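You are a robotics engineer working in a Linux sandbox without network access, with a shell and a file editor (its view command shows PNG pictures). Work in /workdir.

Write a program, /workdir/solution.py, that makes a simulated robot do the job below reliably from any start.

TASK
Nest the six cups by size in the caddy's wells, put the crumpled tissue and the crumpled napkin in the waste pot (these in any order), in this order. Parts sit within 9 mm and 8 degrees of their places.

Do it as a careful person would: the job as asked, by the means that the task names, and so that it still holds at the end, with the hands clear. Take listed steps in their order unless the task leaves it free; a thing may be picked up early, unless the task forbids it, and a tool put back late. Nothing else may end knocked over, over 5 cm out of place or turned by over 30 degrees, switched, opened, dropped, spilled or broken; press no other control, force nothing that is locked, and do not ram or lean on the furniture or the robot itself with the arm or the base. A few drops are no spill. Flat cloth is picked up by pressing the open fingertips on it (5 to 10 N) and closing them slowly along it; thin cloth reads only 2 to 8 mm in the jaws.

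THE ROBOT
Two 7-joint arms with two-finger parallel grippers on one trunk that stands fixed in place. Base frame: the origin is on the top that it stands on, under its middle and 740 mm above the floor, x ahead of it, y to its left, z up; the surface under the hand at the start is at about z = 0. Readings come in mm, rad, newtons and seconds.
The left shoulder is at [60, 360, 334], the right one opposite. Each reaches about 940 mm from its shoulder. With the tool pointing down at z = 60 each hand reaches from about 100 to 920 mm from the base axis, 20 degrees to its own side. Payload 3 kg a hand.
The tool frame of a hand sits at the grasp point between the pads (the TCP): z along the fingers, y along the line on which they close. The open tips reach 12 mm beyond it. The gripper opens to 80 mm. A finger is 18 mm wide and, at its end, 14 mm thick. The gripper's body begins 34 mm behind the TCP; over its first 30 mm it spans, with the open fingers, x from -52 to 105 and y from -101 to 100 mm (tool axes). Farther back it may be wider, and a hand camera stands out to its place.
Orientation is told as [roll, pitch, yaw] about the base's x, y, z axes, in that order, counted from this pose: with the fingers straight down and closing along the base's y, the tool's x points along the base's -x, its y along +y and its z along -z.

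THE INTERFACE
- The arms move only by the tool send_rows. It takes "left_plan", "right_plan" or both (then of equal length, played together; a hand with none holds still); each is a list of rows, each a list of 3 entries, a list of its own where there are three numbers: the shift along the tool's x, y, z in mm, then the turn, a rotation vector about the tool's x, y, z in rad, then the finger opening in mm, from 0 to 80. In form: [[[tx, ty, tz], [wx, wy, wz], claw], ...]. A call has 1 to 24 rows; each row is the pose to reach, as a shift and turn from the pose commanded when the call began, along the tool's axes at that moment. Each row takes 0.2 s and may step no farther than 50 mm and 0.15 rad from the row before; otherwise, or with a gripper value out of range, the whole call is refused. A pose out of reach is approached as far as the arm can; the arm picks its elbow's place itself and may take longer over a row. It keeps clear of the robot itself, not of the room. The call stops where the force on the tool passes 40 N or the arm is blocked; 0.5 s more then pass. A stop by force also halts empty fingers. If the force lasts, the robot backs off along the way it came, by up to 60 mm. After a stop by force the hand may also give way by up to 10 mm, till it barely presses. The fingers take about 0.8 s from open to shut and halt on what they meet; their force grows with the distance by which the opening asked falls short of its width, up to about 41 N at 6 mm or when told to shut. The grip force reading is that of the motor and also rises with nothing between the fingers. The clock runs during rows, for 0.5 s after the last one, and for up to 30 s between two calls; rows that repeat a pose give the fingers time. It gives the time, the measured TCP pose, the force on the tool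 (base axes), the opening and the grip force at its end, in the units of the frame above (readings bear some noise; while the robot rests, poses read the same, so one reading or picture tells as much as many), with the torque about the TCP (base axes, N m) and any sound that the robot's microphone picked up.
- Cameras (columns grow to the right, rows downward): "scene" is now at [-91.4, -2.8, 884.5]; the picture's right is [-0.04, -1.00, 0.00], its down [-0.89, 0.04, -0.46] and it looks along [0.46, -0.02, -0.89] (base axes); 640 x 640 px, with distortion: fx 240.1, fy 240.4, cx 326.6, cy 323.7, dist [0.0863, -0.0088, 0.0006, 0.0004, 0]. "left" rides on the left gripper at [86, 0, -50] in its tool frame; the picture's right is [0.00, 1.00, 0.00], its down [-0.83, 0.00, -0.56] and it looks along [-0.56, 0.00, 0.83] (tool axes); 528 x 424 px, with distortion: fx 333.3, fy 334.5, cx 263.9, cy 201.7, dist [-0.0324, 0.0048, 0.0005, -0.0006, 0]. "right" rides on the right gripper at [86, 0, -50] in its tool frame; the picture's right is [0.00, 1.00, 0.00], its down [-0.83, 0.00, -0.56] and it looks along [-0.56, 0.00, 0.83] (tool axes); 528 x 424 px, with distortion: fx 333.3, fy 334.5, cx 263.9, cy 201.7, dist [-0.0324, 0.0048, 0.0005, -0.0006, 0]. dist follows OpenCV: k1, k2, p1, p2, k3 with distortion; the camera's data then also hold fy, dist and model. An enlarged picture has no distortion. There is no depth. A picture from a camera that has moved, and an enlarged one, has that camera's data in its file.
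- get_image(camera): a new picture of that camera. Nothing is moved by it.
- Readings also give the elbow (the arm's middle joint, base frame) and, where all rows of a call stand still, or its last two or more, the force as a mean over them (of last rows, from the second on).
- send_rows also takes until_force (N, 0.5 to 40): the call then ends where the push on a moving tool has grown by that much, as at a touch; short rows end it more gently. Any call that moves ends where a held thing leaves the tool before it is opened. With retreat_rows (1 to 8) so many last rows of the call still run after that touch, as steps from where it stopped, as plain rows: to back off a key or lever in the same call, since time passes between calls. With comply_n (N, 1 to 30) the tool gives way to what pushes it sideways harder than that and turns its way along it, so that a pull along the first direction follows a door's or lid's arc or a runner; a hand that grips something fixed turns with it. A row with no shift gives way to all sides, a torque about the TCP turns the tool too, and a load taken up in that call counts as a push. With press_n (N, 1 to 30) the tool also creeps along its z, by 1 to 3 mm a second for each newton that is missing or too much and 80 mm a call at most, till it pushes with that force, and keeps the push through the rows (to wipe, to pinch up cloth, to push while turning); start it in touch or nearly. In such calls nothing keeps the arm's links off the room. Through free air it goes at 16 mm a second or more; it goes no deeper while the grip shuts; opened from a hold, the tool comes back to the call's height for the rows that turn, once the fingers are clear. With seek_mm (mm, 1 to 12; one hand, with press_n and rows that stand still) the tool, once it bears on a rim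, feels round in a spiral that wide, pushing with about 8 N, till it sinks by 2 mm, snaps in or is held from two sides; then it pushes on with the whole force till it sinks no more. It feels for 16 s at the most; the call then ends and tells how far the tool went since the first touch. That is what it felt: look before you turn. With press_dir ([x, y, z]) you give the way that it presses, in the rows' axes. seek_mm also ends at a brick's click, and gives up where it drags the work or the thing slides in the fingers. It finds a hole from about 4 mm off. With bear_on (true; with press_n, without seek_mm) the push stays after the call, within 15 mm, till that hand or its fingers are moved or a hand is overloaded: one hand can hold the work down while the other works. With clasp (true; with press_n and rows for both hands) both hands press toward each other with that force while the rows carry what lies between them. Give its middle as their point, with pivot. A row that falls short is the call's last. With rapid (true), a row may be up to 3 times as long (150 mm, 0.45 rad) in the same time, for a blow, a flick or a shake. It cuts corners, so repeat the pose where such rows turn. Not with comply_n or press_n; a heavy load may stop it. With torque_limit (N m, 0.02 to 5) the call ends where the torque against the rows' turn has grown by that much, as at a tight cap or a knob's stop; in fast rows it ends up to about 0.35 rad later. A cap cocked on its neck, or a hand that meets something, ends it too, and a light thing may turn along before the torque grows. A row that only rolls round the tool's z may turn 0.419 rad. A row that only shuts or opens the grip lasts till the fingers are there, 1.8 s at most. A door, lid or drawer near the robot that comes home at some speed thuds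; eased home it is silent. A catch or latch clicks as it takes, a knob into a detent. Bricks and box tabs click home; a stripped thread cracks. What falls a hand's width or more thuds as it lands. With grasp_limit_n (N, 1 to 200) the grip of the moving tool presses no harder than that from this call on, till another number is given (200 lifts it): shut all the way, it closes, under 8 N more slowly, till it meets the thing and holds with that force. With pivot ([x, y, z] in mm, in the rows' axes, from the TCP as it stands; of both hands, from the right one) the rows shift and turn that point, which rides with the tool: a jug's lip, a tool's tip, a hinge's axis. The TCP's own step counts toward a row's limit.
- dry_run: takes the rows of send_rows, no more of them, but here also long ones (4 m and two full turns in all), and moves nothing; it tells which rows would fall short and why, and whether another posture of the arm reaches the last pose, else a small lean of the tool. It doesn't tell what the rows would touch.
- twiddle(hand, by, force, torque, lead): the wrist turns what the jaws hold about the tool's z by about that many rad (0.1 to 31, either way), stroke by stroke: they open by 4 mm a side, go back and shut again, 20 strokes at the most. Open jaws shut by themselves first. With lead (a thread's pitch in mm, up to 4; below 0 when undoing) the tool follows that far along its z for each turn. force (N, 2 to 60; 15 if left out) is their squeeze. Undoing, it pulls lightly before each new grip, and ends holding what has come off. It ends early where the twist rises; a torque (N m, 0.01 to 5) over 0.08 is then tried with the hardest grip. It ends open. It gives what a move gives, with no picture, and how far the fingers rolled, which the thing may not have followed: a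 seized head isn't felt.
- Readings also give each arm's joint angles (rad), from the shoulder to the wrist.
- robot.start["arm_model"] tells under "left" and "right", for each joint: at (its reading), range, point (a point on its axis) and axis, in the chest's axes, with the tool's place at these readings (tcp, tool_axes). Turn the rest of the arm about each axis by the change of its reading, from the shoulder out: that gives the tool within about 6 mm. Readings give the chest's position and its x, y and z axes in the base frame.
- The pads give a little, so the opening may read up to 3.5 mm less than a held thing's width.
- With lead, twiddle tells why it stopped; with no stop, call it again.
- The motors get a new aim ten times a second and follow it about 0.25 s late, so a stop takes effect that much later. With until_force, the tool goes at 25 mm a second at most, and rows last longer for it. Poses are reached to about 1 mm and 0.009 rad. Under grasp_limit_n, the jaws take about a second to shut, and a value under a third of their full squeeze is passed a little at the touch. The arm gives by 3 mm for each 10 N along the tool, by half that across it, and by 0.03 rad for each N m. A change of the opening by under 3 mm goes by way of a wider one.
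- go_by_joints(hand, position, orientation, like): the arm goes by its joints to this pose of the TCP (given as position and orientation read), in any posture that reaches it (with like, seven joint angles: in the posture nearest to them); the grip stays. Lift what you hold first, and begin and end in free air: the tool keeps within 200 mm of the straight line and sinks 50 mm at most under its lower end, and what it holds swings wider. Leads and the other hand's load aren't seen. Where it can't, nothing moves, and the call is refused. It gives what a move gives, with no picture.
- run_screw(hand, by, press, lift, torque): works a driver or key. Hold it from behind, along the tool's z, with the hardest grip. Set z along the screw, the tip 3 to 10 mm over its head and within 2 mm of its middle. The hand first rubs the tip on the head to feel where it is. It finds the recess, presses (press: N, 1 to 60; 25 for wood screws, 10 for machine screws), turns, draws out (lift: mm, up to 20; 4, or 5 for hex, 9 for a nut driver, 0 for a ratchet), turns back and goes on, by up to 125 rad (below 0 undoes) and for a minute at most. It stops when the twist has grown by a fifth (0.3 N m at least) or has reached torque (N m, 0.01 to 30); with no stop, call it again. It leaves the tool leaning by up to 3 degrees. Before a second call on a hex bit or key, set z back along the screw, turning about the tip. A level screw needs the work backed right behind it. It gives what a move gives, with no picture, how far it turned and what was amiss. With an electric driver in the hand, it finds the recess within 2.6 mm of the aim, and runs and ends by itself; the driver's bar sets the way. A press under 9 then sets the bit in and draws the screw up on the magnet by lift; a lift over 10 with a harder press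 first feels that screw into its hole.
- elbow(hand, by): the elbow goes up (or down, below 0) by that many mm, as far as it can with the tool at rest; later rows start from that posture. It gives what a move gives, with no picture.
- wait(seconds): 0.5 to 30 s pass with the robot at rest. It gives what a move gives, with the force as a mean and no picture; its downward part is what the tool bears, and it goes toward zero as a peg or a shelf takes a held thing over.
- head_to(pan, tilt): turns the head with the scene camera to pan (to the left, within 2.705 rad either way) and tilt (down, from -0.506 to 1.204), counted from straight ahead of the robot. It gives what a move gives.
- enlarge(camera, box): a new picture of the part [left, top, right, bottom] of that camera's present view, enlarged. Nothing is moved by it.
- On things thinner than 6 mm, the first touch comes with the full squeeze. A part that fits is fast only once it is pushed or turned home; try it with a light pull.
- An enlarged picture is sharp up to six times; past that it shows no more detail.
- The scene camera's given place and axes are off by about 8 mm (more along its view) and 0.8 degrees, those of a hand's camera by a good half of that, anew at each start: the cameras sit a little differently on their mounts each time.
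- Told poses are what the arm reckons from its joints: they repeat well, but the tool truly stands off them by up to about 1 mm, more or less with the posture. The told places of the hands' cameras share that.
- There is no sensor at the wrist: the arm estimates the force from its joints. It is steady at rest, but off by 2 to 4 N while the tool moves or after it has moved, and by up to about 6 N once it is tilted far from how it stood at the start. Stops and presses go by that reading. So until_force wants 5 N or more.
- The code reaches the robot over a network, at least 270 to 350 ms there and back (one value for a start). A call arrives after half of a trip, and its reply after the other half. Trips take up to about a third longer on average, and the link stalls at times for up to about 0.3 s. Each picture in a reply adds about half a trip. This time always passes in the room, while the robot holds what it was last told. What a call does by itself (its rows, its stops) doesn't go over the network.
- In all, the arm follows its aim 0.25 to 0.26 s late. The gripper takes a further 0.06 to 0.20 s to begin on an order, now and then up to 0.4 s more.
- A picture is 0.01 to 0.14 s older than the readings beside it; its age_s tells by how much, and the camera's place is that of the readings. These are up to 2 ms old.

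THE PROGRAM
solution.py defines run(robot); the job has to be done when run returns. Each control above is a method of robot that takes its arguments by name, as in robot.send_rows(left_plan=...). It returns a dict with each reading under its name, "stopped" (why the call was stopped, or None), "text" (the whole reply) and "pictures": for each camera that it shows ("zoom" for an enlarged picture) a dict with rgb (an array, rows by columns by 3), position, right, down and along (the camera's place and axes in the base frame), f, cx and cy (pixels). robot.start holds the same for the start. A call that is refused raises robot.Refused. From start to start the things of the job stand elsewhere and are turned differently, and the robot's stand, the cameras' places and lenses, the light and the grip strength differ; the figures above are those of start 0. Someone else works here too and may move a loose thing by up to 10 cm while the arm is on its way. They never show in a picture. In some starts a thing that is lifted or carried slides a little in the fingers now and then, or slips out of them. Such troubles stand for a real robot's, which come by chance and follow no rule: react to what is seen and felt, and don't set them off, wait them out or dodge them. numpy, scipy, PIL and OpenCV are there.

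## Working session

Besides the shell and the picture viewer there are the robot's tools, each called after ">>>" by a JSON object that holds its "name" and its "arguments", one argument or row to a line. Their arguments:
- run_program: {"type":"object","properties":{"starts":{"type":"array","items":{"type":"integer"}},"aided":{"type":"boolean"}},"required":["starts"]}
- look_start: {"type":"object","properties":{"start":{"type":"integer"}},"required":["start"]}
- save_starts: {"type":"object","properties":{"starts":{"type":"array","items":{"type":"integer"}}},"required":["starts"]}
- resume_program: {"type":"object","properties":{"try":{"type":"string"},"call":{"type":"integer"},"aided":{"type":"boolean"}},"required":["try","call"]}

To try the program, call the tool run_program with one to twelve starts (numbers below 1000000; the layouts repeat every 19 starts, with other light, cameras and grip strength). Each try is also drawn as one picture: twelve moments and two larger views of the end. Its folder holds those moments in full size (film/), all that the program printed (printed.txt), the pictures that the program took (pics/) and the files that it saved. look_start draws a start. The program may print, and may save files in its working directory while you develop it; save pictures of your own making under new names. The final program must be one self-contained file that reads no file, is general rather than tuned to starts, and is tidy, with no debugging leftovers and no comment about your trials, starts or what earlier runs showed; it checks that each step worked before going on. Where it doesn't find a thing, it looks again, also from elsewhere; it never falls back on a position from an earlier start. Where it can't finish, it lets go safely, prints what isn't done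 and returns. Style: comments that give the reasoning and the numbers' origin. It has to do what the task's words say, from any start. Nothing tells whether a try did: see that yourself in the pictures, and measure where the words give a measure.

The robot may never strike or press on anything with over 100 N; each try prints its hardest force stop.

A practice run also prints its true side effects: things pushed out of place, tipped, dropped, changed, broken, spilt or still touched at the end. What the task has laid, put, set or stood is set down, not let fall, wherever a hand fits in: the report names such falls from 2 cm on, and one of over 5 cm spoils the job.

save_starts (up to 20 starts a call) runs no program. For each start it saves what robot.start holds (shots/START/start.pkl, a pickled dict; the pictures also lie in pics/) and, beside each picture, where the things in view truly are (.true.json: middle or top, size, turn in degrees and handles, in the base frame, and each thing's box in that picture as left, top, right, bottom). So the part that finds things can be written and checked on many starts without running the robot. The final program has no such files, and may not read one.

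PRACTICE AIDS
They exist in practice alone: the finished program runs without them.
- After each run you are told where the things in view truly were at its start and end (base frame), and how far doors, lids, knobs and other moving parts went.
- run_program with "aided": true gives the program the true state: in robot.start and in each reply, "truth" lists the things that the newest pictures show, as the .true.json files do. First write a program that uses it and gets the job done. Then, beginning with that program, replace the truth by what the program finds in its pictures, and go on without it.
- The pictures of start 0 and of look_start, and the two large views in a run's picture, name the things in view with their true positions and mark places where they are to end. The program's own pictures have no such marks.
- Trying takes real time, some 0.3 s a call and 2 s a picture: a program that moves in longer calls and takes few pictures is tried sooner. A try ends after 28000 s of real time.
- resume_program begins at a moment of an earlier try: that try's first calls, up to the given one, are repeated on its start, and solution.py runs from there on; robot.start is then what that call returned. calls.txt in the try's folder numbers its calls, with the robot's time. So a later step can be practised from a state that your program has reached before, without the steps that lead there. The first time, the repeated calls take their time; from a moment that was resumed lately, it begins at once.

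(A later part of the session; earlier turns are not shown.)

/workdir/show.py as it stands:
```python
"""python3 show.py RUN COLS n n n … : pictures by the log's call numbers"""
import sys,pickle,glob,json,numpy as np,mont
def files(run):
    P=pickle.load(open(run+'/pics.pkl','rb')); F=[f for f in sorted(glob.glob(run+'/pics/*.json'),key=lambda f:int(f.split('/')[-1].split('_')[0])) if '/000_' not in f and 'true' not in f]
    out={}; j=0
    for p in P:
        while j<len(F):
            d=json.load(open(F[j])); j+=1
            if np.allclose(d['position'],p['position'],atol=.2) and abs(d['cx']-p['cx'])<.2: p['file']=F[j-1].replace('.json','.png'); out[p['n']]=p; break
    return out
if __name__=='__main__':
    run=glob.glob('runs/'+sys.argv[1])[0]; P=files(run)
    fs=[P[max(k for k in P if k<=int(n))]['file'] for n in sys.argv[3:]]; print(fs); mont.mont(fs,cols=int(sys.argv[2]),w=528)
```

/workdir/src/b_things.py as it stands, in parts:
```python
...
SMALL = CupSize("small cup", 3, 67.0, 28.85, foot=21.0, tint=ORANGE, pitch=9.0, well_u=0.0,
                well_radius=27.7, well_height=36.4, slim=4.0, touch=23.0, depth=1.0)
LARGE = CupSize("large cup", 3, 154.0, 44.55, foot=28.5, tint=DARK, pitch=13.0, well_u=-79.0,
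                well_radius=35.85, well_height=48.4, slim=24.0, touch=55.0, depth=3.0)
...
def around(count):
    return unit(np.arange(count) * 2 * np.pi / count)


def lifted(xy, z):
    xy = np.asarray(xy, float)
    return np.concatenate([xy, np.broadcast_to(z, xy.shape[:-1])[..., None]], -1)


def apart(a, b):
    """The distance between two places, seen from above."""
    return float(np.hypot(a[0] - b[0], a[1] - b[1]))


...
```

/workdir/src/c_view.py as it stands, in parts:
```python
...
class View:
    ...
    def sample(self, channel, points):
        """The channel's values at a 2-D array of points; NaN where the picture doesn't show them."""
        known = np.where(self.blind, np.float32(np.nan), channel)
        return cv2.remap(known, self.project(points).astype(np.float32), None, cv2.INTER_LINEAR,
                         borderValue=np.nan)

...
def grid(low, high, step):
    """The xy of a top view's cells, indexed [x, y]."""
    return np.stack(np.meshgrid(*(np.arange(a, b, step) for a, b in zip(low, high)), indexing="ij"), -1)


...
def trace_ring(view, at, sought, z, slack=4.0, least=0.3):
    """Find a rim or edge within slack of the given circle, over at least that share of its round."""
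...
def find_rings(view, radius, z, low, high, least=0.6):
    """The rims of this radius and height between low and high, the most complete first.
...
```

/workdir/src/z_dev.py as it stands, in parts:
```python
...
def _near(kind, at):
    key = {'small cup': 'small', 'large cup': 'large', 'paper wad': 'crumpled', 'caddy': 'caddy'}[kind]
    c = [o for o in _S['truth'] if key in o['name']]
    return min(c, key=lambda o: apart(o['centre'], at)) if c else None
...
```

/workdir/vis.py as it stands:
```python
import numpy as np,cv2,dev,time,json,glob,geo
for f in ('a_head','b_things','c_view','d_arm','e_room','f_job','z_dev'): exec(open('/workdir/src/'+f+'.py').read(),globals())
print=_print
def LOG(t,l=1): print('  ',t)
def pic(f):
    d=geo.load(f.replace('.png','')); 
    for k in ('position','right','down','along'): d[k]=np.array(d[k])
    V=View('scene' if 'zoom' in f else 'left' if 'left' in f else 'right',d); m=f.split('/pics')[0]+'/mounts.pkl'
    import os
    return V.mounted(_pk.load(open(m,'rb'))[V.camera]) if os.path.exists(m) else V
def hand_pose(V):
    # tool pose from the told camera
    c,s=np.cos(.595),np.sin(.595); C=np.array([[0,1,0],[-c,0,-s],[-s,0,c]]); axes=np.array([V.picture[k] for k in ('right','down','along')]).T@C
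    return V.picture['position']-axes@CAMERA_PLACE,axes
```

View /workdir/m.png

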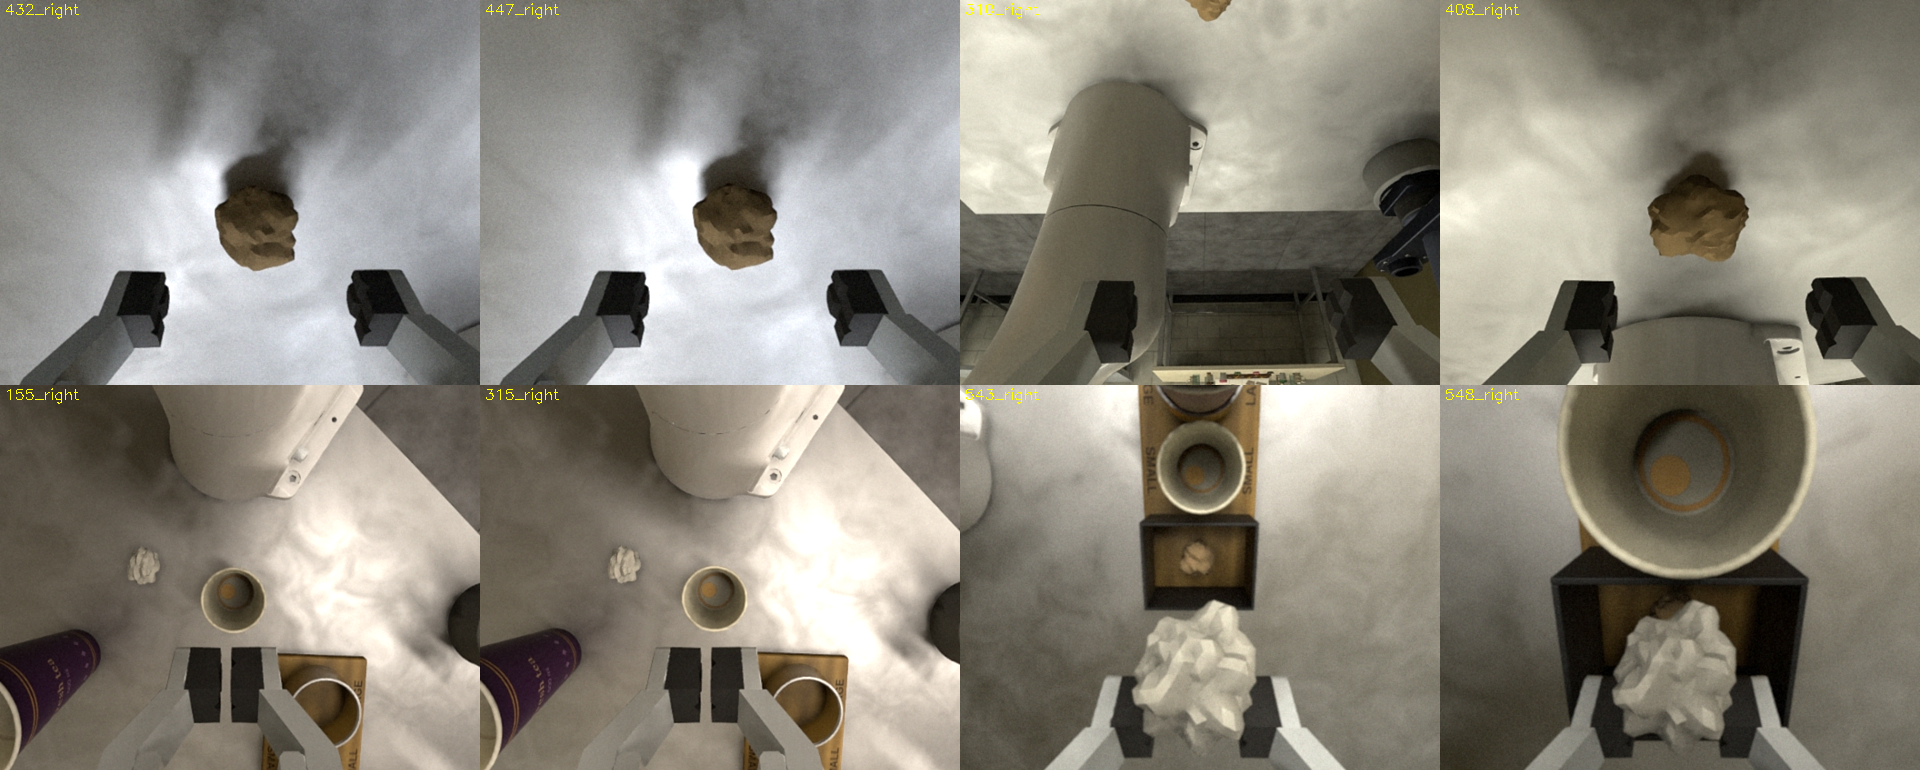

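```bash
cd /workdir && cat > t25.py <<'E'
from vis import *
import show,sys
def patches(view,low,high,k):
    cells = grid(low - 40, high + 40, 1.0); z=13
    crispness = 0
    for channel, weight in ((view.light, 1.0), (view.warm, 0.5)):
        top = view.sample(cv2.GaussianBlur(channel, (0, 0), 0.8), lifted(cells, z))
        top = cv2.GaussianBlur(top, (5, 5), 0.8)
        crispness = crispness + weight * np.hypot(*np.gradient(top - cv2.GaussianBlur(top, (9, 9), 2.5)))
    seen = np.isfinite(crispness); grain = np.median(crispness[seen])
    marked = np.uint8(np.nan_to_num(crispness) > k*max(0.008, 3.5 * grain))
    small, wide = (cv2.getStructuringElement(cv2.MORPH_ELLIPSE, (mm, mm)) for mm in (7, 15))
    solid = binary_fill_holes(cv2.morphologyEx(marked, cv2.MORPH_CLOSE, small))
    m=cv2.morphologyEx(np.uint8(solid), cv2.MORPH_OPEN, wide)
    return [(cells[l[:,0,1],l[:,0,0]],cv2.contourArea(l)) for l in cv2.findContours(m, cv2.RETR_EXTERNAL, cv2.CHAIN_APPROX_NONE)[0]]
for run in sorted(glob.glob('runs/018*')+glob.glob('runs/021*17')+glob.glob('runs/029*')):
    P=show.files(run)
    for p in P.values():
        if 'confirm' not in p['tags']: continue
        V=pic(p['file']); tcp,ax=hand_pose(V)
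        for o in p['truth']:
            if 'crumpled' in o['name'] and apart(o['centre'],tcp)<15:
                at=np.array(o['centre'][:2]); s='%s %s z%3.0f'%(p['file'][5:].replace('/pics','')[:-4].ljust(22),o['name'][9],tcp[2])
                for k in (1,1.5,2.2,3.2):
                    c=[(ol,a) for ol,a in patches(V,at-100,at+100,k) if apart(ol.mean(0),at)<25]
                    s+=' | %4.0f w%2.0f e%4.1f'%(c[0][1],np.ptp(c[0][0]@around(24).T,axis=0).max(),apart((c[0][0].min(0)+c[0][0].max(0))/2,at)) if c else ' |       -       '
                print(s)
E
python3 t25.py
```

```text
018_start0/246_right   t z251 | 1418 w47 e 1.4 | 1194 w43 e 0.5 |  992 w42 e 1.1 |       -       
018_start0/251_right   t z 53 | 1375 w48 e 1.0 | 1238 w46 e 1.1 |  486 w32 e11.0 |  176 w16 e11.7
018_start0/277_left    n z252 | 1508 w46 e 1.8 | 1276 w44 e 1.5 | 1150 w40 e 0.7 |       -       
018_start0/281_left    n z 53 | 1612 w49 e 1.4 | 1506 w48 e 1.6 | 1373 w46 e 1.5 | 1162 w42 e 1.1
018_start9/237_left    n z250 | 1570 w47 e 2.0 | 1428 w46 e 2.5 | 1288 w44 e 2.5 | 1150 w41 e 2.5
018_start9/241_left    n z 52 | 1564 w47 e 2.1 | 1453 w46 e 2.2 | 1294 w44 e 2.9 | 1144 w41 e 2.8
018_start9/271_left    t z248 | 1438 w47 e 3.9 | 1265 w44 e 3.2 |  923 w41 e 4.9 |  544 w33 e 8.9
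018_start9/275_left    t z 51 | 1784 w56 e 1.1 | 1616 w53 e 1.4 |       -        |       -       
021_start17/257_left   n z252 | 1424 w46 e 2.1 | 1188 w41 e 1.6 |       -        |       -       
021_start17/262_left   n z 53 | 1582 w53 e 1.8 | 1436 w52 e 1.6 |       -        |       -       
021_start17/289_left   t z248 | 1560 w52 e 2.1 | 1038 w44 e 5.9 |  368 w25 e14.3 |  186 w17 e13.5
021_start17/293_left   t z 52 | 1451 w48 e 1.5 |  748 w36 e 8.7 |  420 w28 e12.1 |       -       
029_start1/428_right   n z251 | 1614 w50 e 3.2 | 1426 w48 e 2.1 | 1224 w44 e 2.5 |       -       
029_start1/432_right   n z 53 | 2561 w79 e 8.6 | 2324 w74 e 6.6 | 1880 w60 e 1.5 | 1654 w53 e 1.1
029_start1/443_right   n z250 | 1600 w50 e 2.1 | 1398 w45 e 1.8 | 1210 w43 e 2.5 |  194 w17 e12.4
029_start1/447_right   n z 52 | 2615 w82 e10.5 | 2257 w69 e 3.6 | 1910 w60 e 1.5 | 1688 w53 e 2.1
029_start1/455_left    n z252 | 1254 w44 e 1.5 |  338 w26 e10.1 |       -        |       -       
029_start1/460_left    n z 53 | 1470 w45 e 1.6 | 1259 w43 e 1.5 | 1124 w40 e 2.2 |       -       
029_start1/486_left    t z250 | 1338 w46 e 1.6 | 1078 w43 e 0.7 |       -        |       -       
029_start1/499_left    t z251 |  943 w43 e 2.9 |  332 w25 e10.1 |  188 w17 e10.9 |       -       
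029_start1/504_left    t z 53 | 1331 w45 e 2.1 | 1020 w43 e 1.8 |       -        |       -       
029_start1/525_left    t z252 | 1448 w48 e 0.5 | 1195 w42 e 0.0 |       -        |       -       
029_start1/538_left    t z250 | 1420 w48 e 1.0 | 1205 w45 e 0.7 |       -        |       -       
029_start1/542_left    t z 53 | 1322 w43 e 1.6 | 1025 w39 e 2.5 |       -        |       -       
029_start12/647_left   n z251 | 1470 w47 e 0.5 | 1318 w45 e 0.7 | 1151 w41 e 0.5 | 1086 w41 e 0.0
029_start12/651_left   n z 53 | 1586 w51 e 0.0 |       -        |       -        |       -       
029_start12/679_right  t z249 | 1150 w45 e 0.7 |  890 w41 e 2.5 |  688 w38 e 3.0 |  476 w31 e 4.0
029_start12/697_right  t z 52 | 1427 w47 e 2.0 | 1235 w45 e 1.1 |  540 w42 e 2.1 |       -       
029_start14/466_left   n z251 | 1356 w45 e 0.7 | 1196 w44 e 1.0 |       -        |       -       
029_start14/470_left   n z 53 | 1530 w49 e 2.5 | 1393 w47 e 2.2 | 1277 w45 e 2.5 |       -       
029_start14/497_right  t z251 | 1536 w49 e 1.6 | 1244 w45 e 1.8 |       -        |       -       
029_start14/501_right  t z 53 | 1681 w59 e 2.0 |  972 w44 e 7.0 |  408 w25 e13.1 |       -       
029_start14/508_right  t z250 | 1552 w49 e 2.1 | 1266 w44 e 1.6 |       -        |       -       
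029_start14/512_right  t z 52 | 1574 w57 e 2.2 |  766 w37 e 8.4 |  350 w25 e13.7 |  162 w15 e13.8
029_start2/301_left    n z251 | 1596 w48 e 1.6 | 1406 w46 e 1.8 | 1172 w41 e 1.5 | 1102 w41 e 1.0
029_start2/305_left    n z 53 | 1832 w55 e 2.5 | 1696 w53 e 1.8 |  579 w37 e 9.3 |       -       
029_start2/333_left    t z252 | 1509 w52 e 1.4 | 1367 w49 e 1.4 | 1114 w46 e 3.4 |  268 w22 e14.6
029_start2/338_left    t z 53 | 1470 w48 e 0.7 | 1312 w46 e 0.0 |  352 w25 e12.2 |       -       
029_start5/310_right   n z251 |       -        |       -        |       -        |       -       
029_start5/331_right   n z248 |  280 w23 e17.5 |  260 w22 e17.4 |  179 w17 e17.2 |       -       
029_start5/355_right   n z251 |  232 w20 e17.3 |  162 w16 e17.2 |       -        |       -       
029_start5/378_right   n z252 |  279 w23 e17.5 |  223 w20 e17.1 |  162 w16 e17.4 |       -       
029_start5/401_right   n z249 | 1656 w48 e 3.0 | 1532 w47 e 3.0 | 1410 w46 e 2.5 | 1236 w42 e 3.0
029_start5/408_right   n z 53 | 2336 w67 e 0.0 | 2148 w64 e 1.1 | 1982 w62 e 1.8 |  172 w16 e17.5
029_start5/432_right   n z253 |       -        |       -        |       -        |       -       
```

```bash
cd /workdir && cat > t26.py <<'E'
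from vis import *
import show,pickle
P=show.files('runs/029_start12'); p=P[128]; V=pic(p['file']); at=np.array([182.,-237])
print([(r.at,r.radius,r.share) for r in find_rings(V,SMALL.radius,SMALL.height,at-160,at+160,0.3)])
print([(r.at,r.radius,r.share) for r in find_rings(V,LARGE.radius,LARGE.height,at-160,at+160,0.3)])
r=trace_ring(V,at,SMALL.radius,SMALL.height); print(r.at,r.radius,r.share)
E
python3 t26.py
```

```text
[(array([ 183.775, -236.1  ]), np.float64(28.1), np.float64(0.8888888888888888)), (array([ 195.025, -100.725]), np.float64(30.6), np.float64(0.4666666666666667))]
[(array([ 182.45 , -177.425]), np.float64(45.3), np.float64(0.4111111111111111))]
[ 184.25 -236.5 ] 27.6 0.8111111111111111
```

```bash
cd /workdir && ls && wc -l src/* && cat src/a_head.py src/b_things.py
```

```text
build.py
dev.py
ds.py
e1.py
e2.py
e3.py
e4.py
e5.py
e6.py
e7.py
e8.py
e9.py
ed.py
exp_base.py
geo.py
lg.sh
m.png
m2.png
mont.py
obs.pkl
pics
runs
shots
show.py
solution.py
src
start0
t1.py
t10.py
t11.py
t12.py
t13.py
t14.py
t15.py
t16.py
t17.py
t18.py
t19.py
t2.py
t20.py
t21.py
t22.py
t23.py
t24.py
t25.py
t26.py
t3.py
t4.py
t5.py
t6.py
t7.py
t8.py
t9.py
vis.py
x1.py
x_plan.py
xb.sh
   23 src/a_head.py
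  111 src/b_things.py
  328 src/c_view.py
  223 src/d_arm.py
  140 src/e_room.py
  542 src/f_job.py
    1 src/lay.py
   46 src/z_dev.py
 1414 total
"""Nest the six cups by size in the caddy's wells, then put the two paper wads in its waste pot.

Each thing is handled in one round: survey the table with the head camera, choose an arm and hand
poses that are clear and in reach, look again with the hand camera from close by, pick, carry, set
down by touch, and check the result in a picture.

A large cup (93 mm) is wider than the jaws (80 mm), and a finger outside a cup would land on the
rim of the cup below it. So cups are held from inside, on the backs of the spread fingers.
The small cups go first, because the large stack would leave the hand no room over the small well.

Lengths are in mm and angles in rad, in the base frame unless noted.
"""
import re
from dataclasses import dataclass, replace
from functools import cached_property
from itertools import chain, islice, product

import cv2
import numpy as np
from scipy.ndimage import binary_fill_holes, gaussian_filter1d
from scipy.optimize import least_squares
from scipy.spatial.transform import Rotation


# ---------------------------------------------------------------------------------------------
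# The things. Their sizes are measured in pictures; their places are found anew each time.
# ---------------------------------------------------------------------------------------------


@dataclass(frozen=True)
class Kind:
    name: str
    count: int
    height: float   # of a cup: to the middle of its rim's 3 mm bead
    radius: float   # of a cup: that of the bead's middle


@dataclass(frozen=True)
class CupSize(Kind):
    foot: float   # radius of the bottom
    tint: tuple   # weights of red, green and blue that set its wall off from grey
    pitch: float   # from rim to rim in a nested stack
    well_u: float   # its well's place along the caddy
    well_radius: float
    well_height: float
    slim: float   # finger gap that enters the cup with 8 mm or more to spare all round
    touch: float   # finger gap at which the fingers' backs meet the wall
    depth: float   # TCP under the rim; 6 mm lower the fingers' slanted part would bear on the rim


ORANGE, DARK = (1.0, 0.0, -1.0), (0.0, -1.0, 0.0)
SMALL = CupSize("small cup", 3, 67.0, 28.85, foot=21.0, tint=ORANGE, pitch=9.0, well_u=0.0,
                well_radius=27.7, well_height=36.4, slim=4.0, touch=23.0, depth=1.0)
LARGE = CupSize("large cup", 3, 154.0, 44.55, foot=28.5, tint=DARK, pitch=13.0, well_u=-79.0,
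                well_radius=35.85, well_height=48.4, slim=24.0, touch=55.0, depth=3.0)
WAD = Kind("paper wad", 2, 26.0, 20.0)   # the tissue and the napkin are handled alike
ORDER = (SMALL, LARGE, WAD)

# The caddy's frame: u along the board toward the pot, v across, the origin in the board's middle.
BOARD, BOARD_TOP = (125.0, 56.0), 14.0   # half length and half width; the floor of wells and pot
POT, POT_U, POT_TOP, POT_WALL = (40.0, 49.5), 81.0, 69.0, 4.5   # outer half sizes
TABLE = (np.array([40.0, -580.0]), np.array([760.0, 580.0]))   # the part that the arms can serve
MIDDLE = np.array([450.0, 0.0])   # both arms reach it with ease
UP = np.array([0.0, 0.0, 1.0])


class Setback(Exception):
    """A step didn't work out. The table is then surveyed again and the round begins anew."""


def wrap(angle):
    return (angle + np.pi) % (2 * np.pi) - np.pi


def turn_z(angle):
    c, s = np.cos(angle), np.sin(angle)
    return np.array([[c, -s, 0], [s, c, 0], [0, 0, 1.0]])


def unit(angle):
    return np.stack([np.cos(angle), np.sin(angle)], -1)


def around(count):
    return unit(np.arange(count) * 2 * np.pi / count)


def lifted(xy, z):
    xy = np.asarray(xy, float)
    return np.concatenate([xy, np.broadcast_to(z, xy.shape[:-1])[..., None]], -1)


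def apart(a, b):
    """The distance between two places, seen from above."""
    return float(np.hypot(a[0] - b[0], a[1] - b[1]))


def box_distance(local, half):
    """The distance to a box about the origin, below 0 inside it."""
    over = abs(local) - half
    return np.linalg.norm(np.maximum(over, 0), axis=-1) + np.minimum(over.max(-1), 0)


def cone(foot, foot_radius, rim, rim_radius):
    """Points round both ends of an upright cup."""
    flat = lifted(around(24), 0.0)
    return np.concatenate([foot + foot_radius * flat, rim + rim_radius * flat])


@dataclass(eq=False)
class Thing:
    kind: Kind
    at: np.ndarray
    outline: np.ndarray = None   # of a wad, seen from above

    def width(self, heading):
        return float(np.ptp(self.outline @ unit(heading)))


@dataclass
class Caddy:
    at: np.ndarray
    yaw: float

    def place(self, u, v=0.0):
        return self.at + u * unit(self.yaw) + v * unit(self.yaw + np.pi / 2)

    def local(self, xy):
        return (xy - self.at) @ turn_z(self.yaw)[:2, :2]

    def corners(self, u, half, *heights):
        return np.array([[*self.place(u + a * half[0], b * half[1]), z]
                         for a in (-1, 1) for b in (-1, 1) for z in heights])
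```

```bash
cd /workdir && cat src/c_view.py
```

```text
# ---------------------------------------------------------------------------------------------
# Pictures. There is no depth, so each thing is sought in a top view at its own known height.
# ---------------------------------------------------------------------------------------------


class View:
    """A picture with its camera. Colours are logarithms, counted from the picture's median (the
    grey table), which removes the camera's brightness and colour cast."""

    def __init__(self, camera, picture):
        self.camera, self.picture = camera, picture
        self.logs = np.log(picture["rgb"].astype(np.float32) + 6)   # the 6 damps the grain in the dark
        self.light = self.tint((1 / 3, 1 / 3, 1 / 3))
        self.warm = self.tint(ORANGE)   # also high on wood and on the brown napkin
        self.focal = np.array([picture["f"], picture.get("fy", picture["f"])])
        self.middle = np.array([picture["cx"], picture["cy"]])
        self.distortion = np.array(picture.get("dist", np.zeros(5)), float)
        self.blind = np.zeros(self.light.shape, np.uint8)
        self.mounted(np.zeros(6))

    def tint(self, weights):
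        channel = self.logs @ np.float32(weights)
        return channel - np.median(channel)

    def mounted(self, mount):
        """Correct the camera's told place by a shift and a rotation vector, in its own axes."""
        told = np.array([self.picture[axis] for axis in ("right", "down", "along")])
        self.position = self.picture["position"] + mount[:3] @ told
        self.axes = Rotation.from_rotvec(mount[3:]).as_matrix() @ told
        return self

    def project(self, points):
        seen = (points - self.position) @ self.axes.T
        # Clipping keeps points that are behind the camera or far outside from folding back in.
        x, y = np.moveaxis(np.clip(seen[..., :2] / np.maximum(seen[..., 2:], 1e-3), -1.6, 1.6), -1, 0)
        k1, k2, p1, p2, _ = self.distortion
        r2 = x * x + y * y
        radial = 1 + k1 * r2 + k2 * r2 * r2
        bent = [x * radial + 2 * p1 * x * y + p2 * (r2 + 2 * x * x),
                y * radial + 2 * p2 * x * y + p1 * (r2 + 2 * y * y)]
        return np.stack(bent, -1) * self.focal + self.middle

    def on_level(self, pixels, z):
        """The xy where these pixels' rays meet the level plane at z."""
        flat = ((pixels - self.middle) / self.focal).reshape(-1, 1, 2)
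        rays = lifted(cv2.undistortPoints(flat, np.eye(3), self.distortion)[:, 0], 1.0) @ self.axes
        return self.position[:2] + rays[:, :2] * ((z - self.position[2]) / rays[:, 2])[:, None]

    def sample(self, channel, points):
        """The channel's values at a 2-D array of points; NaN where the picture doesn't show them."""
        known = np.where(self.blind, np.float32(np.nan), channel)
        return cv2.remap(known, self.project(points).astype(np.float32), None, cv2.INTER_LINEAR,
                         borderValue=np.nan)

    def shown(self, points):
        """The share of these points that lies in the picture's usable part."""
        return np.isfinite(self.sample(self.light, points[None])).mean()

    def hide(self, points):
        """From now on, leave out the part of the picture that the hull of these points covers."""
        if ((points - self.position) @ self.axes[2]).min() > 10:
            cv2.fillConvexPoly(self.blind, cv2.convexHull(self.project(points).astype(np.int32)), 1)


def joined(left, right):
    """One picture from two enlargements that lie side by side in the same camera's view."""
    scale = left["f"] / right["f"]
    move = np.array([[scale, 0, left["cx"] - scale * right["cx"]], [0, scale, left["cy"] - scale * right["cy"]]])
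    rows, columns = left["rgb"].shape[:2]
    size = int(move[0, 2] + scale * right["rgb"].shape[1]), rows
    rgb = cv2.warpAffine(right["rgb"], move, size, borderMode=cv2.BORDER_REPLICATE)
    rgb[:, :columns] = left["rgb"]
    return {**left, "rgb": rgb}


def grid(low, high, step):
    """The xy of a top view's cells, indexed [x, y]."""
    return np.stack(np.meshgrid(*(np.arange(a, b, step) for a, b in zip(low, high)), indexing="ij"), -1)


def shifted(image, offset):
    """The top view, read at each cell plus an offset in cells (one for all, or one for each)."""
    rows, columns = np.indices(image.shape, np.float32)
    offset = np.float32(offset)
    return cv2.remap(image, columns + offset[..., 1], rows + offset[..., 0], cv2.INTER_LINEAR, borderValue=np.nan)


SPOKES = around(90)


@dataclass
class Ring:
    """A level, bright ring in one picture: a cup's rim or a well's edge."""
    view: View
    z: float   # the height and the radius that it was sought with
    sought: float
    at: np.ndarray
    radius: float
    share: float   # of its round that was traced
    pixels: np.ndarray

    @property
    def centre(self):
        """Its middle in space: a ring that looks too wide is that much nearer to the camera."""
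        camera = self.view.position
        return camera + (lifted(self.at, self.z) - camera) * self.sought / self.radius


def flank(view, points, spokes):
    """The level step across a 3 mm bead; longer where it is seen at a slant."""
    ray = points - view.position
    return 3.0 * np.hypot(1, (ray[..., :2] * spokes).sum(-1) / ray[..., 2])[..., None] * spokes


def bead_scores(view, spokes, middles, radii):
    """How much like a rim's bead the picture is, up to 2, for each spoke and each circle. A bead is
    brighter than the cup's inside and differs from what lies outside; in the hand's shade the table
    may outshine it. Each of its two edges counts half at a contrast of 0.1, ten times the grain."""
    points = middles + lifted(np.reshape(radii, (-1, 1)) * spokes[:, None], 0.0)
    step = lifted(flank(view, points, spokes[:, None]), 0.0)

    def rise(channel, edge):
        inside, outside = (view.sample(cv2.GaussianBlur(channel, (0, 0), 0.8), points + (edge + side) * step)
                           for side in (-0.3, 0.3))
        return gaussian_filter1d(np.nan_to_num(outside - inside), 1.5, axis=0)

    inner, outer = rise(view.light, -0.5), np.hypot(rise(view.light, 0.5), rise(view.warm, 0.5) / 2)
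    return inner / (abs(inner) + 0.1) + outer / (outer + 0.1)


def trace_ring(view, at, sought, z, slack=4.0, least=0.3):
    """Find a rim or edge within slack of the given circle, over at least that share of its round."""
    circle, step = np.array([*at, sought], float), 0.25
    offsets = np.arange(-12, 12.1, step)
    for reach, swell in ((slack, 1.5), (1.0, 0.75)):   # try shifts and radii: first coarsely, then finely
        scores = bead_scores(view, SPOKES, lifted(circle[:2], z), circle[2] + offsets)
        tries = np.stack(np.meshgrid(*(np.linspace(-a, a, n) for a, n in ((reach, 17), (reach, 17), (swell, 7)))), -1).reshape(-1, 3)
        index = np.round((tries @ lifted(SPOKES, 1.0).T - offsets[0]) / step).astype(int).clip(0, len(offsets) - 1)
        total = scores[np.arange(len(SPOKES)), index].mean(1) - 0.01 * (circle[2] + tries[:, 2] - sought) ** 2
        circle += tries[total.argmax()]
    offsets = np.arange(-1.5, 1.6, step)
    scores = bead_scores(view, SPOKES, lifted(circle[:2], z), circle[2] + offsets)
    crests = offsets[scores.argmax(1)]
    clear = (scores.max(1) > 0.9) & (abs(crests) < 1.1)
    if clear.mean() >= least:
        pixels = view.project(lifted(circle[:2] + (circle[2] + crests)[clear, None] * SPOKES[clear], z))
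        return Ring(view, z, sought, circle[:2], circle[2], clear.mean(), pixels)


def find_rings(view, radius, z, low, high, least=0.6):
    """The rims of this radius and height between low and high, the most complete first.
    Chance arcs on other things make up about half a round at most."""
    step = 1.5
    cells = grid(low - radius - 6, high + radius + 6, step)
    light = view.sample(cv2.GaussianBlur(view.light, (0, 0), 0.7), lifted(cells, z))
    votes = np.zeros_like(light)
    for spoke in around(36)[:18]:
        side = flank(view, lifted(cells[::8, ::8], z), spoke) * 1.15 / step
        side = cv2.resize(np.float32(side), light.shape[::-1])
        flanks = shifted(light, side), shifted(light, -side)
        ridge = (light - np.maximum(*flanks)) / 0.06
        for sign, outer in zip((1, -1), flanks):
            vote = np.nan_to_num(np.clip(np.maximum(ridge, np.minimum((outer - light) / 0.3, 0.6)), 0, 1))
            votes += np.nan_to_num(shifted(vote, sign * spoke * radius / step)) / 36
    rings = []
    for _ in range(10):
        at = cells[np.unravel_index(votes.argmax(), votes.shape)]
        if votes.max() < least / 2.5:
            break
        votes[np.linalg.norm(cells - at, axis=-1) < radius] = 0
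        ring = trace_ring(view, at, radius, z, least=least)
        if ring and abs(ring.radius / radius - 1) < 0.07:   # an uncorrected camera is off by up to 4 %
            rings.append(ring)
    return sorted(rings, key=lambda ring: -ring.share)


def count_stack(view, size, well):
    """How many cups are nested in a well, from the height of the top rim; 0 if none is seen.
    Seen from above, the top rim is whole, while the lower ones show by 0.65 at most."""
    tops = BOARD_TOP + size.height + size.pitch * np.arange(size.count)
    rings = [trace_ring(view, well, size.radius, top, 8.0, 0.75) for top in tops]
    rings = [ring for ring in rings if ring and apart(ring.centre, well) < 9]
    if not rings:
        return 0
    rim = min(rings, key=lambda ring: abs(ring.radius - size.radius)).centre
    over = rim[2] - tops - 2.5   # a cup may stick up to 5 mm short of its seat, but never goes below it
    LOG('stack off %s rim over %s' % ((rim[:2] - well).round(1), (rim[2] - tops).round(1)))  #DEV
    return 1 + int(abs(over).argmin()) if abs(over).min() < 6.5 else 0


def facing_spokes(view, at):
    """Directions from a cup's axis to the third of its round that faces the camera."""
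    toward = view.position - at
    return unit(np.arctan2(toward[1], toward[0]) + np.linspace(-1.05, 1.05, 21))


def find_held_rim(view, size, near):
    """The middle of a held cup's rim; None if there is none. The fingers keep it in place
    sideways, so only its height is sought."""
    middles = near + np.arange(-24, 8, 0.5)[:, None] * UP
    scores = gaussian_filter1d(bead_scores(view, facing_spokes(view, near), middles, size.radius).mean(0), 1.0)
    LOG('rim contrast %.2f' % scores.max(), 2)  #DEV
    return middles[scores.argmax()] if scores.max() > 1.2 else None   # a rim scores 1.6


def find_foot(view, size, near):
    """The middle of a held cup's bottom, from the edge that it turns to the camera; None if unclear."""
    spokes, middles = facing_spokes(view, near), grid(near[:2] - 16, near[:2] + 16, 0.5).reshape(-1, 1, 2)
    tint = cv2.GaussianBlur(view.tint(size.tint), (0, 0), 1.0)
    inside, outside = (view.sample(tint, lifted(middles + (size.foot + step) * spokes, near[2])) for step in (-1, 1))
    contrast = np.nan_to_num(inside - outside).mean(1)   # about 0.4 at either cup
    LOG('foot contrast %.2f' % contrast.max(), 2)  #DEV
    return lifted(middles[contrast.argmax(), 0], near[2]) if contrast.max() > 0.12 else None


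def find_caddy(view, low, high):
    """The caddy with its middle between low and high, or None. The pattern is wood inside the board's
    outline and none outside, and the pot's black top edge with lighter things beside it."""
    step, reach = 5.0, 150.0   # the reach takes in the board at any yaw
    cells = grid(low - reach, high + reach + step, step)
    wood = np.clip(view.sample(view.warm, lifted(cells, BOARD_TOP)) / 0.5, 0, 1)
    dark = np.clip(-view.sample(view.light, lifted(cells, POT_TOP)) / 0.7, -0.5, 1.5)
    wood, dark = np.nan_to_num(wood, nan=0.3), np.nan_to_num(dark, nan=0.3)
    offsets = grid([-reach, -reach], [reach + 1, reach + 1], step)
    best, caddy = 0.65, None   # half of what it scores in full view
    for yaw in np.arange(0, 2 * np.pi, 0.1):
        local = Caddy(np.zeros(2), yaw).local(offsets)
        edge = box_distance(local, BOARD) / 15
        board = -edge * np.exp(-edge ** 2) * (local[..., 0] < POT_U - POT[0])
        edge = (box_distance(local - [POT_U, 0], POT) + POT_WALL / 2) / 7.5
        pot = (1 - 2 * edge ** 2) * np.exp(-edge ** 2)
        score = sum(cv2.matchTemplate(image, np.float32(2 * (shape - shape.mean()) / abs(shape).sum()), cv2.TM_CCORR)
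                    for image, shape in ((wood, board), (dark, pot)))
        if score.max() > best:
            best, caddy = score.max(), Caddy(cells[np.unravel_index(score.argmax(), score.shape)] + reach, yaw)
    LOG('caddy score %s %.2f' % (view.camera, best), 2)  #DEV
    return caddy and align_caddy(view, align_caddy(view, caddy, 2.5), 0.8)


def align_caddy(view, rough, step):
    """Shift and turn the caddy by up to five steps, till board and pot lie on their outlines.
    A side that faces the camera is outlined by its lower edge, any other by its upper one."""
    camera, shifts = rough.local(view.position[:2]), grid([-5, -5], [6, 6], 1.0).reshape(-1, 1, 2) * step
    yaws, scores = rough.yaw + np.arange(-5, 6) * step / 150, 0
    for u, half, low, high, channel in ((0, BOARD, 0, BOARD_TOP, view.warm), (POT_U, POT, BOARD_TOP, POT_TOP, -view.light)):
        normals = np.repeat(around(4).round(), 12, axis=0)
        edges = (normals + normals[:, ::-1] * np.tile(np.linspace(-0.85, 0.85, 12), 4)[:, None]) * half + [u, 0]
        heights = np.where(((camera - edges) * normals).sum(1) > 0, low, high)
        inside, outside = (view.sample(cv2.GaussianBlur(channel, (0, 0), 1.0), lifted(np.concatenate(
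            [rough.at + shifts + (edges + side * normals) @ turn_z(yaw)[:2, :2].T for yaw in yaws]), heights))
            for side in (-step - 0.5, step + 0.5))
        scores = scores + np.nan_to_num(np.tanh(np.maximum(inside - outside, 0))).sum(1)
    turn, shift = divmod(scores.argmax(), len(shifts))
    return Caddy(rough.at + shifts[shift, 0], yaws[turn])


def pot_in_place(view, caddy):
    """From close over the pot: whether its two black end walls are where they should be."""
    inside, outside = (view.sample(view.light, np.array([
        [[*caddy.place(POT_U + u, side * (POT[1] + step)), POT_TOP] for u in np.linspace(-35, 35, 15)]
        for side in (-1, 1)])) for step in (-6, 4))
    contrast = (outside - inside)[np.isfinite(outside - inside)]   # about 1
    LOG('pot edge %d points, %s' % (len(contrast), np.percentile(contrast, [15, 50]).round(2) if len(contrast) else ''), 2)  #DEV
    return len(contrast) > 5 and np.percentile(contrast, 15) > 0.25


def pot_change(before, after, caddy):
    """The area of the pot's inside that differs between two pictures from the same place, in mm²."""
    local = grid(-np.array(POT) + 10, np.array(POT) - 10, 1.0)
    cells = lifted(caddy.place(POT_U) + local @ turn_z(caddy.yaw)[:2, :2].T, BOARD_TOP + WAD.height)
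    changes = [cv2.GaussianBlur(after.sample(new, cells) - before.sample(old, cells), (0, 0), 1.5)
               for old, new in ((before.light, after.light), (before.warm, after.warm))]
    LOG('pot change %s' % [int((np.hypot(*changes) > t).sum()) for t in (.1, .15, .2, .3)], 2)  #DEV
    return (np.hypot(*changes) > 0.15).sum()


def creased(view, cells, z):
    """The cells (1 mm) that creased things cover. The white tissue can be as grey as the table and
    the napkin is as brown as wood, but only they have crisp edges: the table's shades are soft."""
    crispness = 0
    for channel, weight in ((view.light, 1.0), (view.warm, 0.5)):
        top = view.sample(cv2.GaussianBlur(channel, (0, 0), 0.8), lifted(cells, z))
        top = cv2.GaussianBlur(top, (5, 5), 0.8)
        crispness = crispness + weight * np.hypot(*np.gradient(top - cv2.GaussianBlur(top, (9, 9), 2.5)))
    seen = np.isfinite(crispness)
    grain = np.median(crispness[seen]) if seen.any() else 0.0
    marked = np.uint8(np.nan_to_num(crispness) > max(0.008, 3.5 * grain))
    small, wide = (cv2.getStructuringElement(cv2.MORPH_ELLIPSE, (mm, mm)) for mm in (7, 15))
    solid = binary_fill_holes(cv2.morphologyEx(marked, cv2.MORPH_CLOSE, small))
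    return cv2.morphologyEx(np.uint8(solid), cv2.MORPH_OPEN, wide)   # sheds lines and specks


def find_wads(view, low, high):
    """Compact, creased patches of a wad's size: 35 by 41 mm, and up to 14 more with blur and slant."""
    cells = grid(low - 40, high + 40, 1.0)
    wads = []
    for line in cv2.findContours(creased(view, cells, WAD.height / 2), cv2.RETR_EXTERNAL, cv2.CHAIN_APPROX_NONE)[0]:
        outline = cells[line[:, 0, 1], line[:, 0, 0]]
        widths = np.ptp(outline @ around(24).T, axis=0)
        if widths.min() > 27 and widths.max() < 64 and cv2.contourArea(line) > 0.62 * widths.min() * widths.max():
            wads.append(Thing(WAD, (outline.min(0) + outline.max(0)) / 2, outline))
    return [wad for wad in wads if (TABLE[0] < wad.at).all() and (wad.at < TABLE[1]).all()]


def fit_mounts(rings):
    """The errors of the cameras' mounts that make all sightings of each ring agree, and the misfit.
    Uncorrected, the head camera misplaces things by up to 25 mm and a hand camera by up to 11."""
    cameras = ("scene", "left", "right")
    spreads = np.array([[8, 8, 15, 0.014, 0.014, 0.014]] + [[4.5, 4.5, 8, 0.008, 0.008, 0.008]] * 2)   # as told
    firsts, owners = [], []
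    for ring in rings:   # two cups of a size stand at least 58 mm apart
        same = [i for i, first in enumerate(firsts) if first.z == ring.z and apart(first.at, ring.at) < 40]
        owners.append(same[0] if same else len(firsts))
        firsts += [] if same else [ring]

    def misfits(guess):
        mounts, middles = guess[:18].reshape(3, 6) * spreads, guess[18:].reshape(-1, 2)
        parts = [guess[:18]]
        for ring, owner in zip(rings, owners):
            view = ring.view.mounted(mounts[cameras.index(ring.view.camera)])
            off = np.linalg.norm(view.on_level(ring.pixels[::6], ring.z) - middles[owner], axis=1) - ring.sought
            parts.append(off / 2.5)   # 15 such points count as the arm's own error of under 1 mm
        return np.concatenate(parts)

    fit = least_squares(misfits, np.concatenate([np.zeros(18), *(ring.at for ring in firsts)]), loss="soft_l1")
    return dict(zip(cameras, fit.x[:18].reshape(3, 6) * spreads)), 2.5 * np.percentile(abs(fit.fun[18:]), 90)
```

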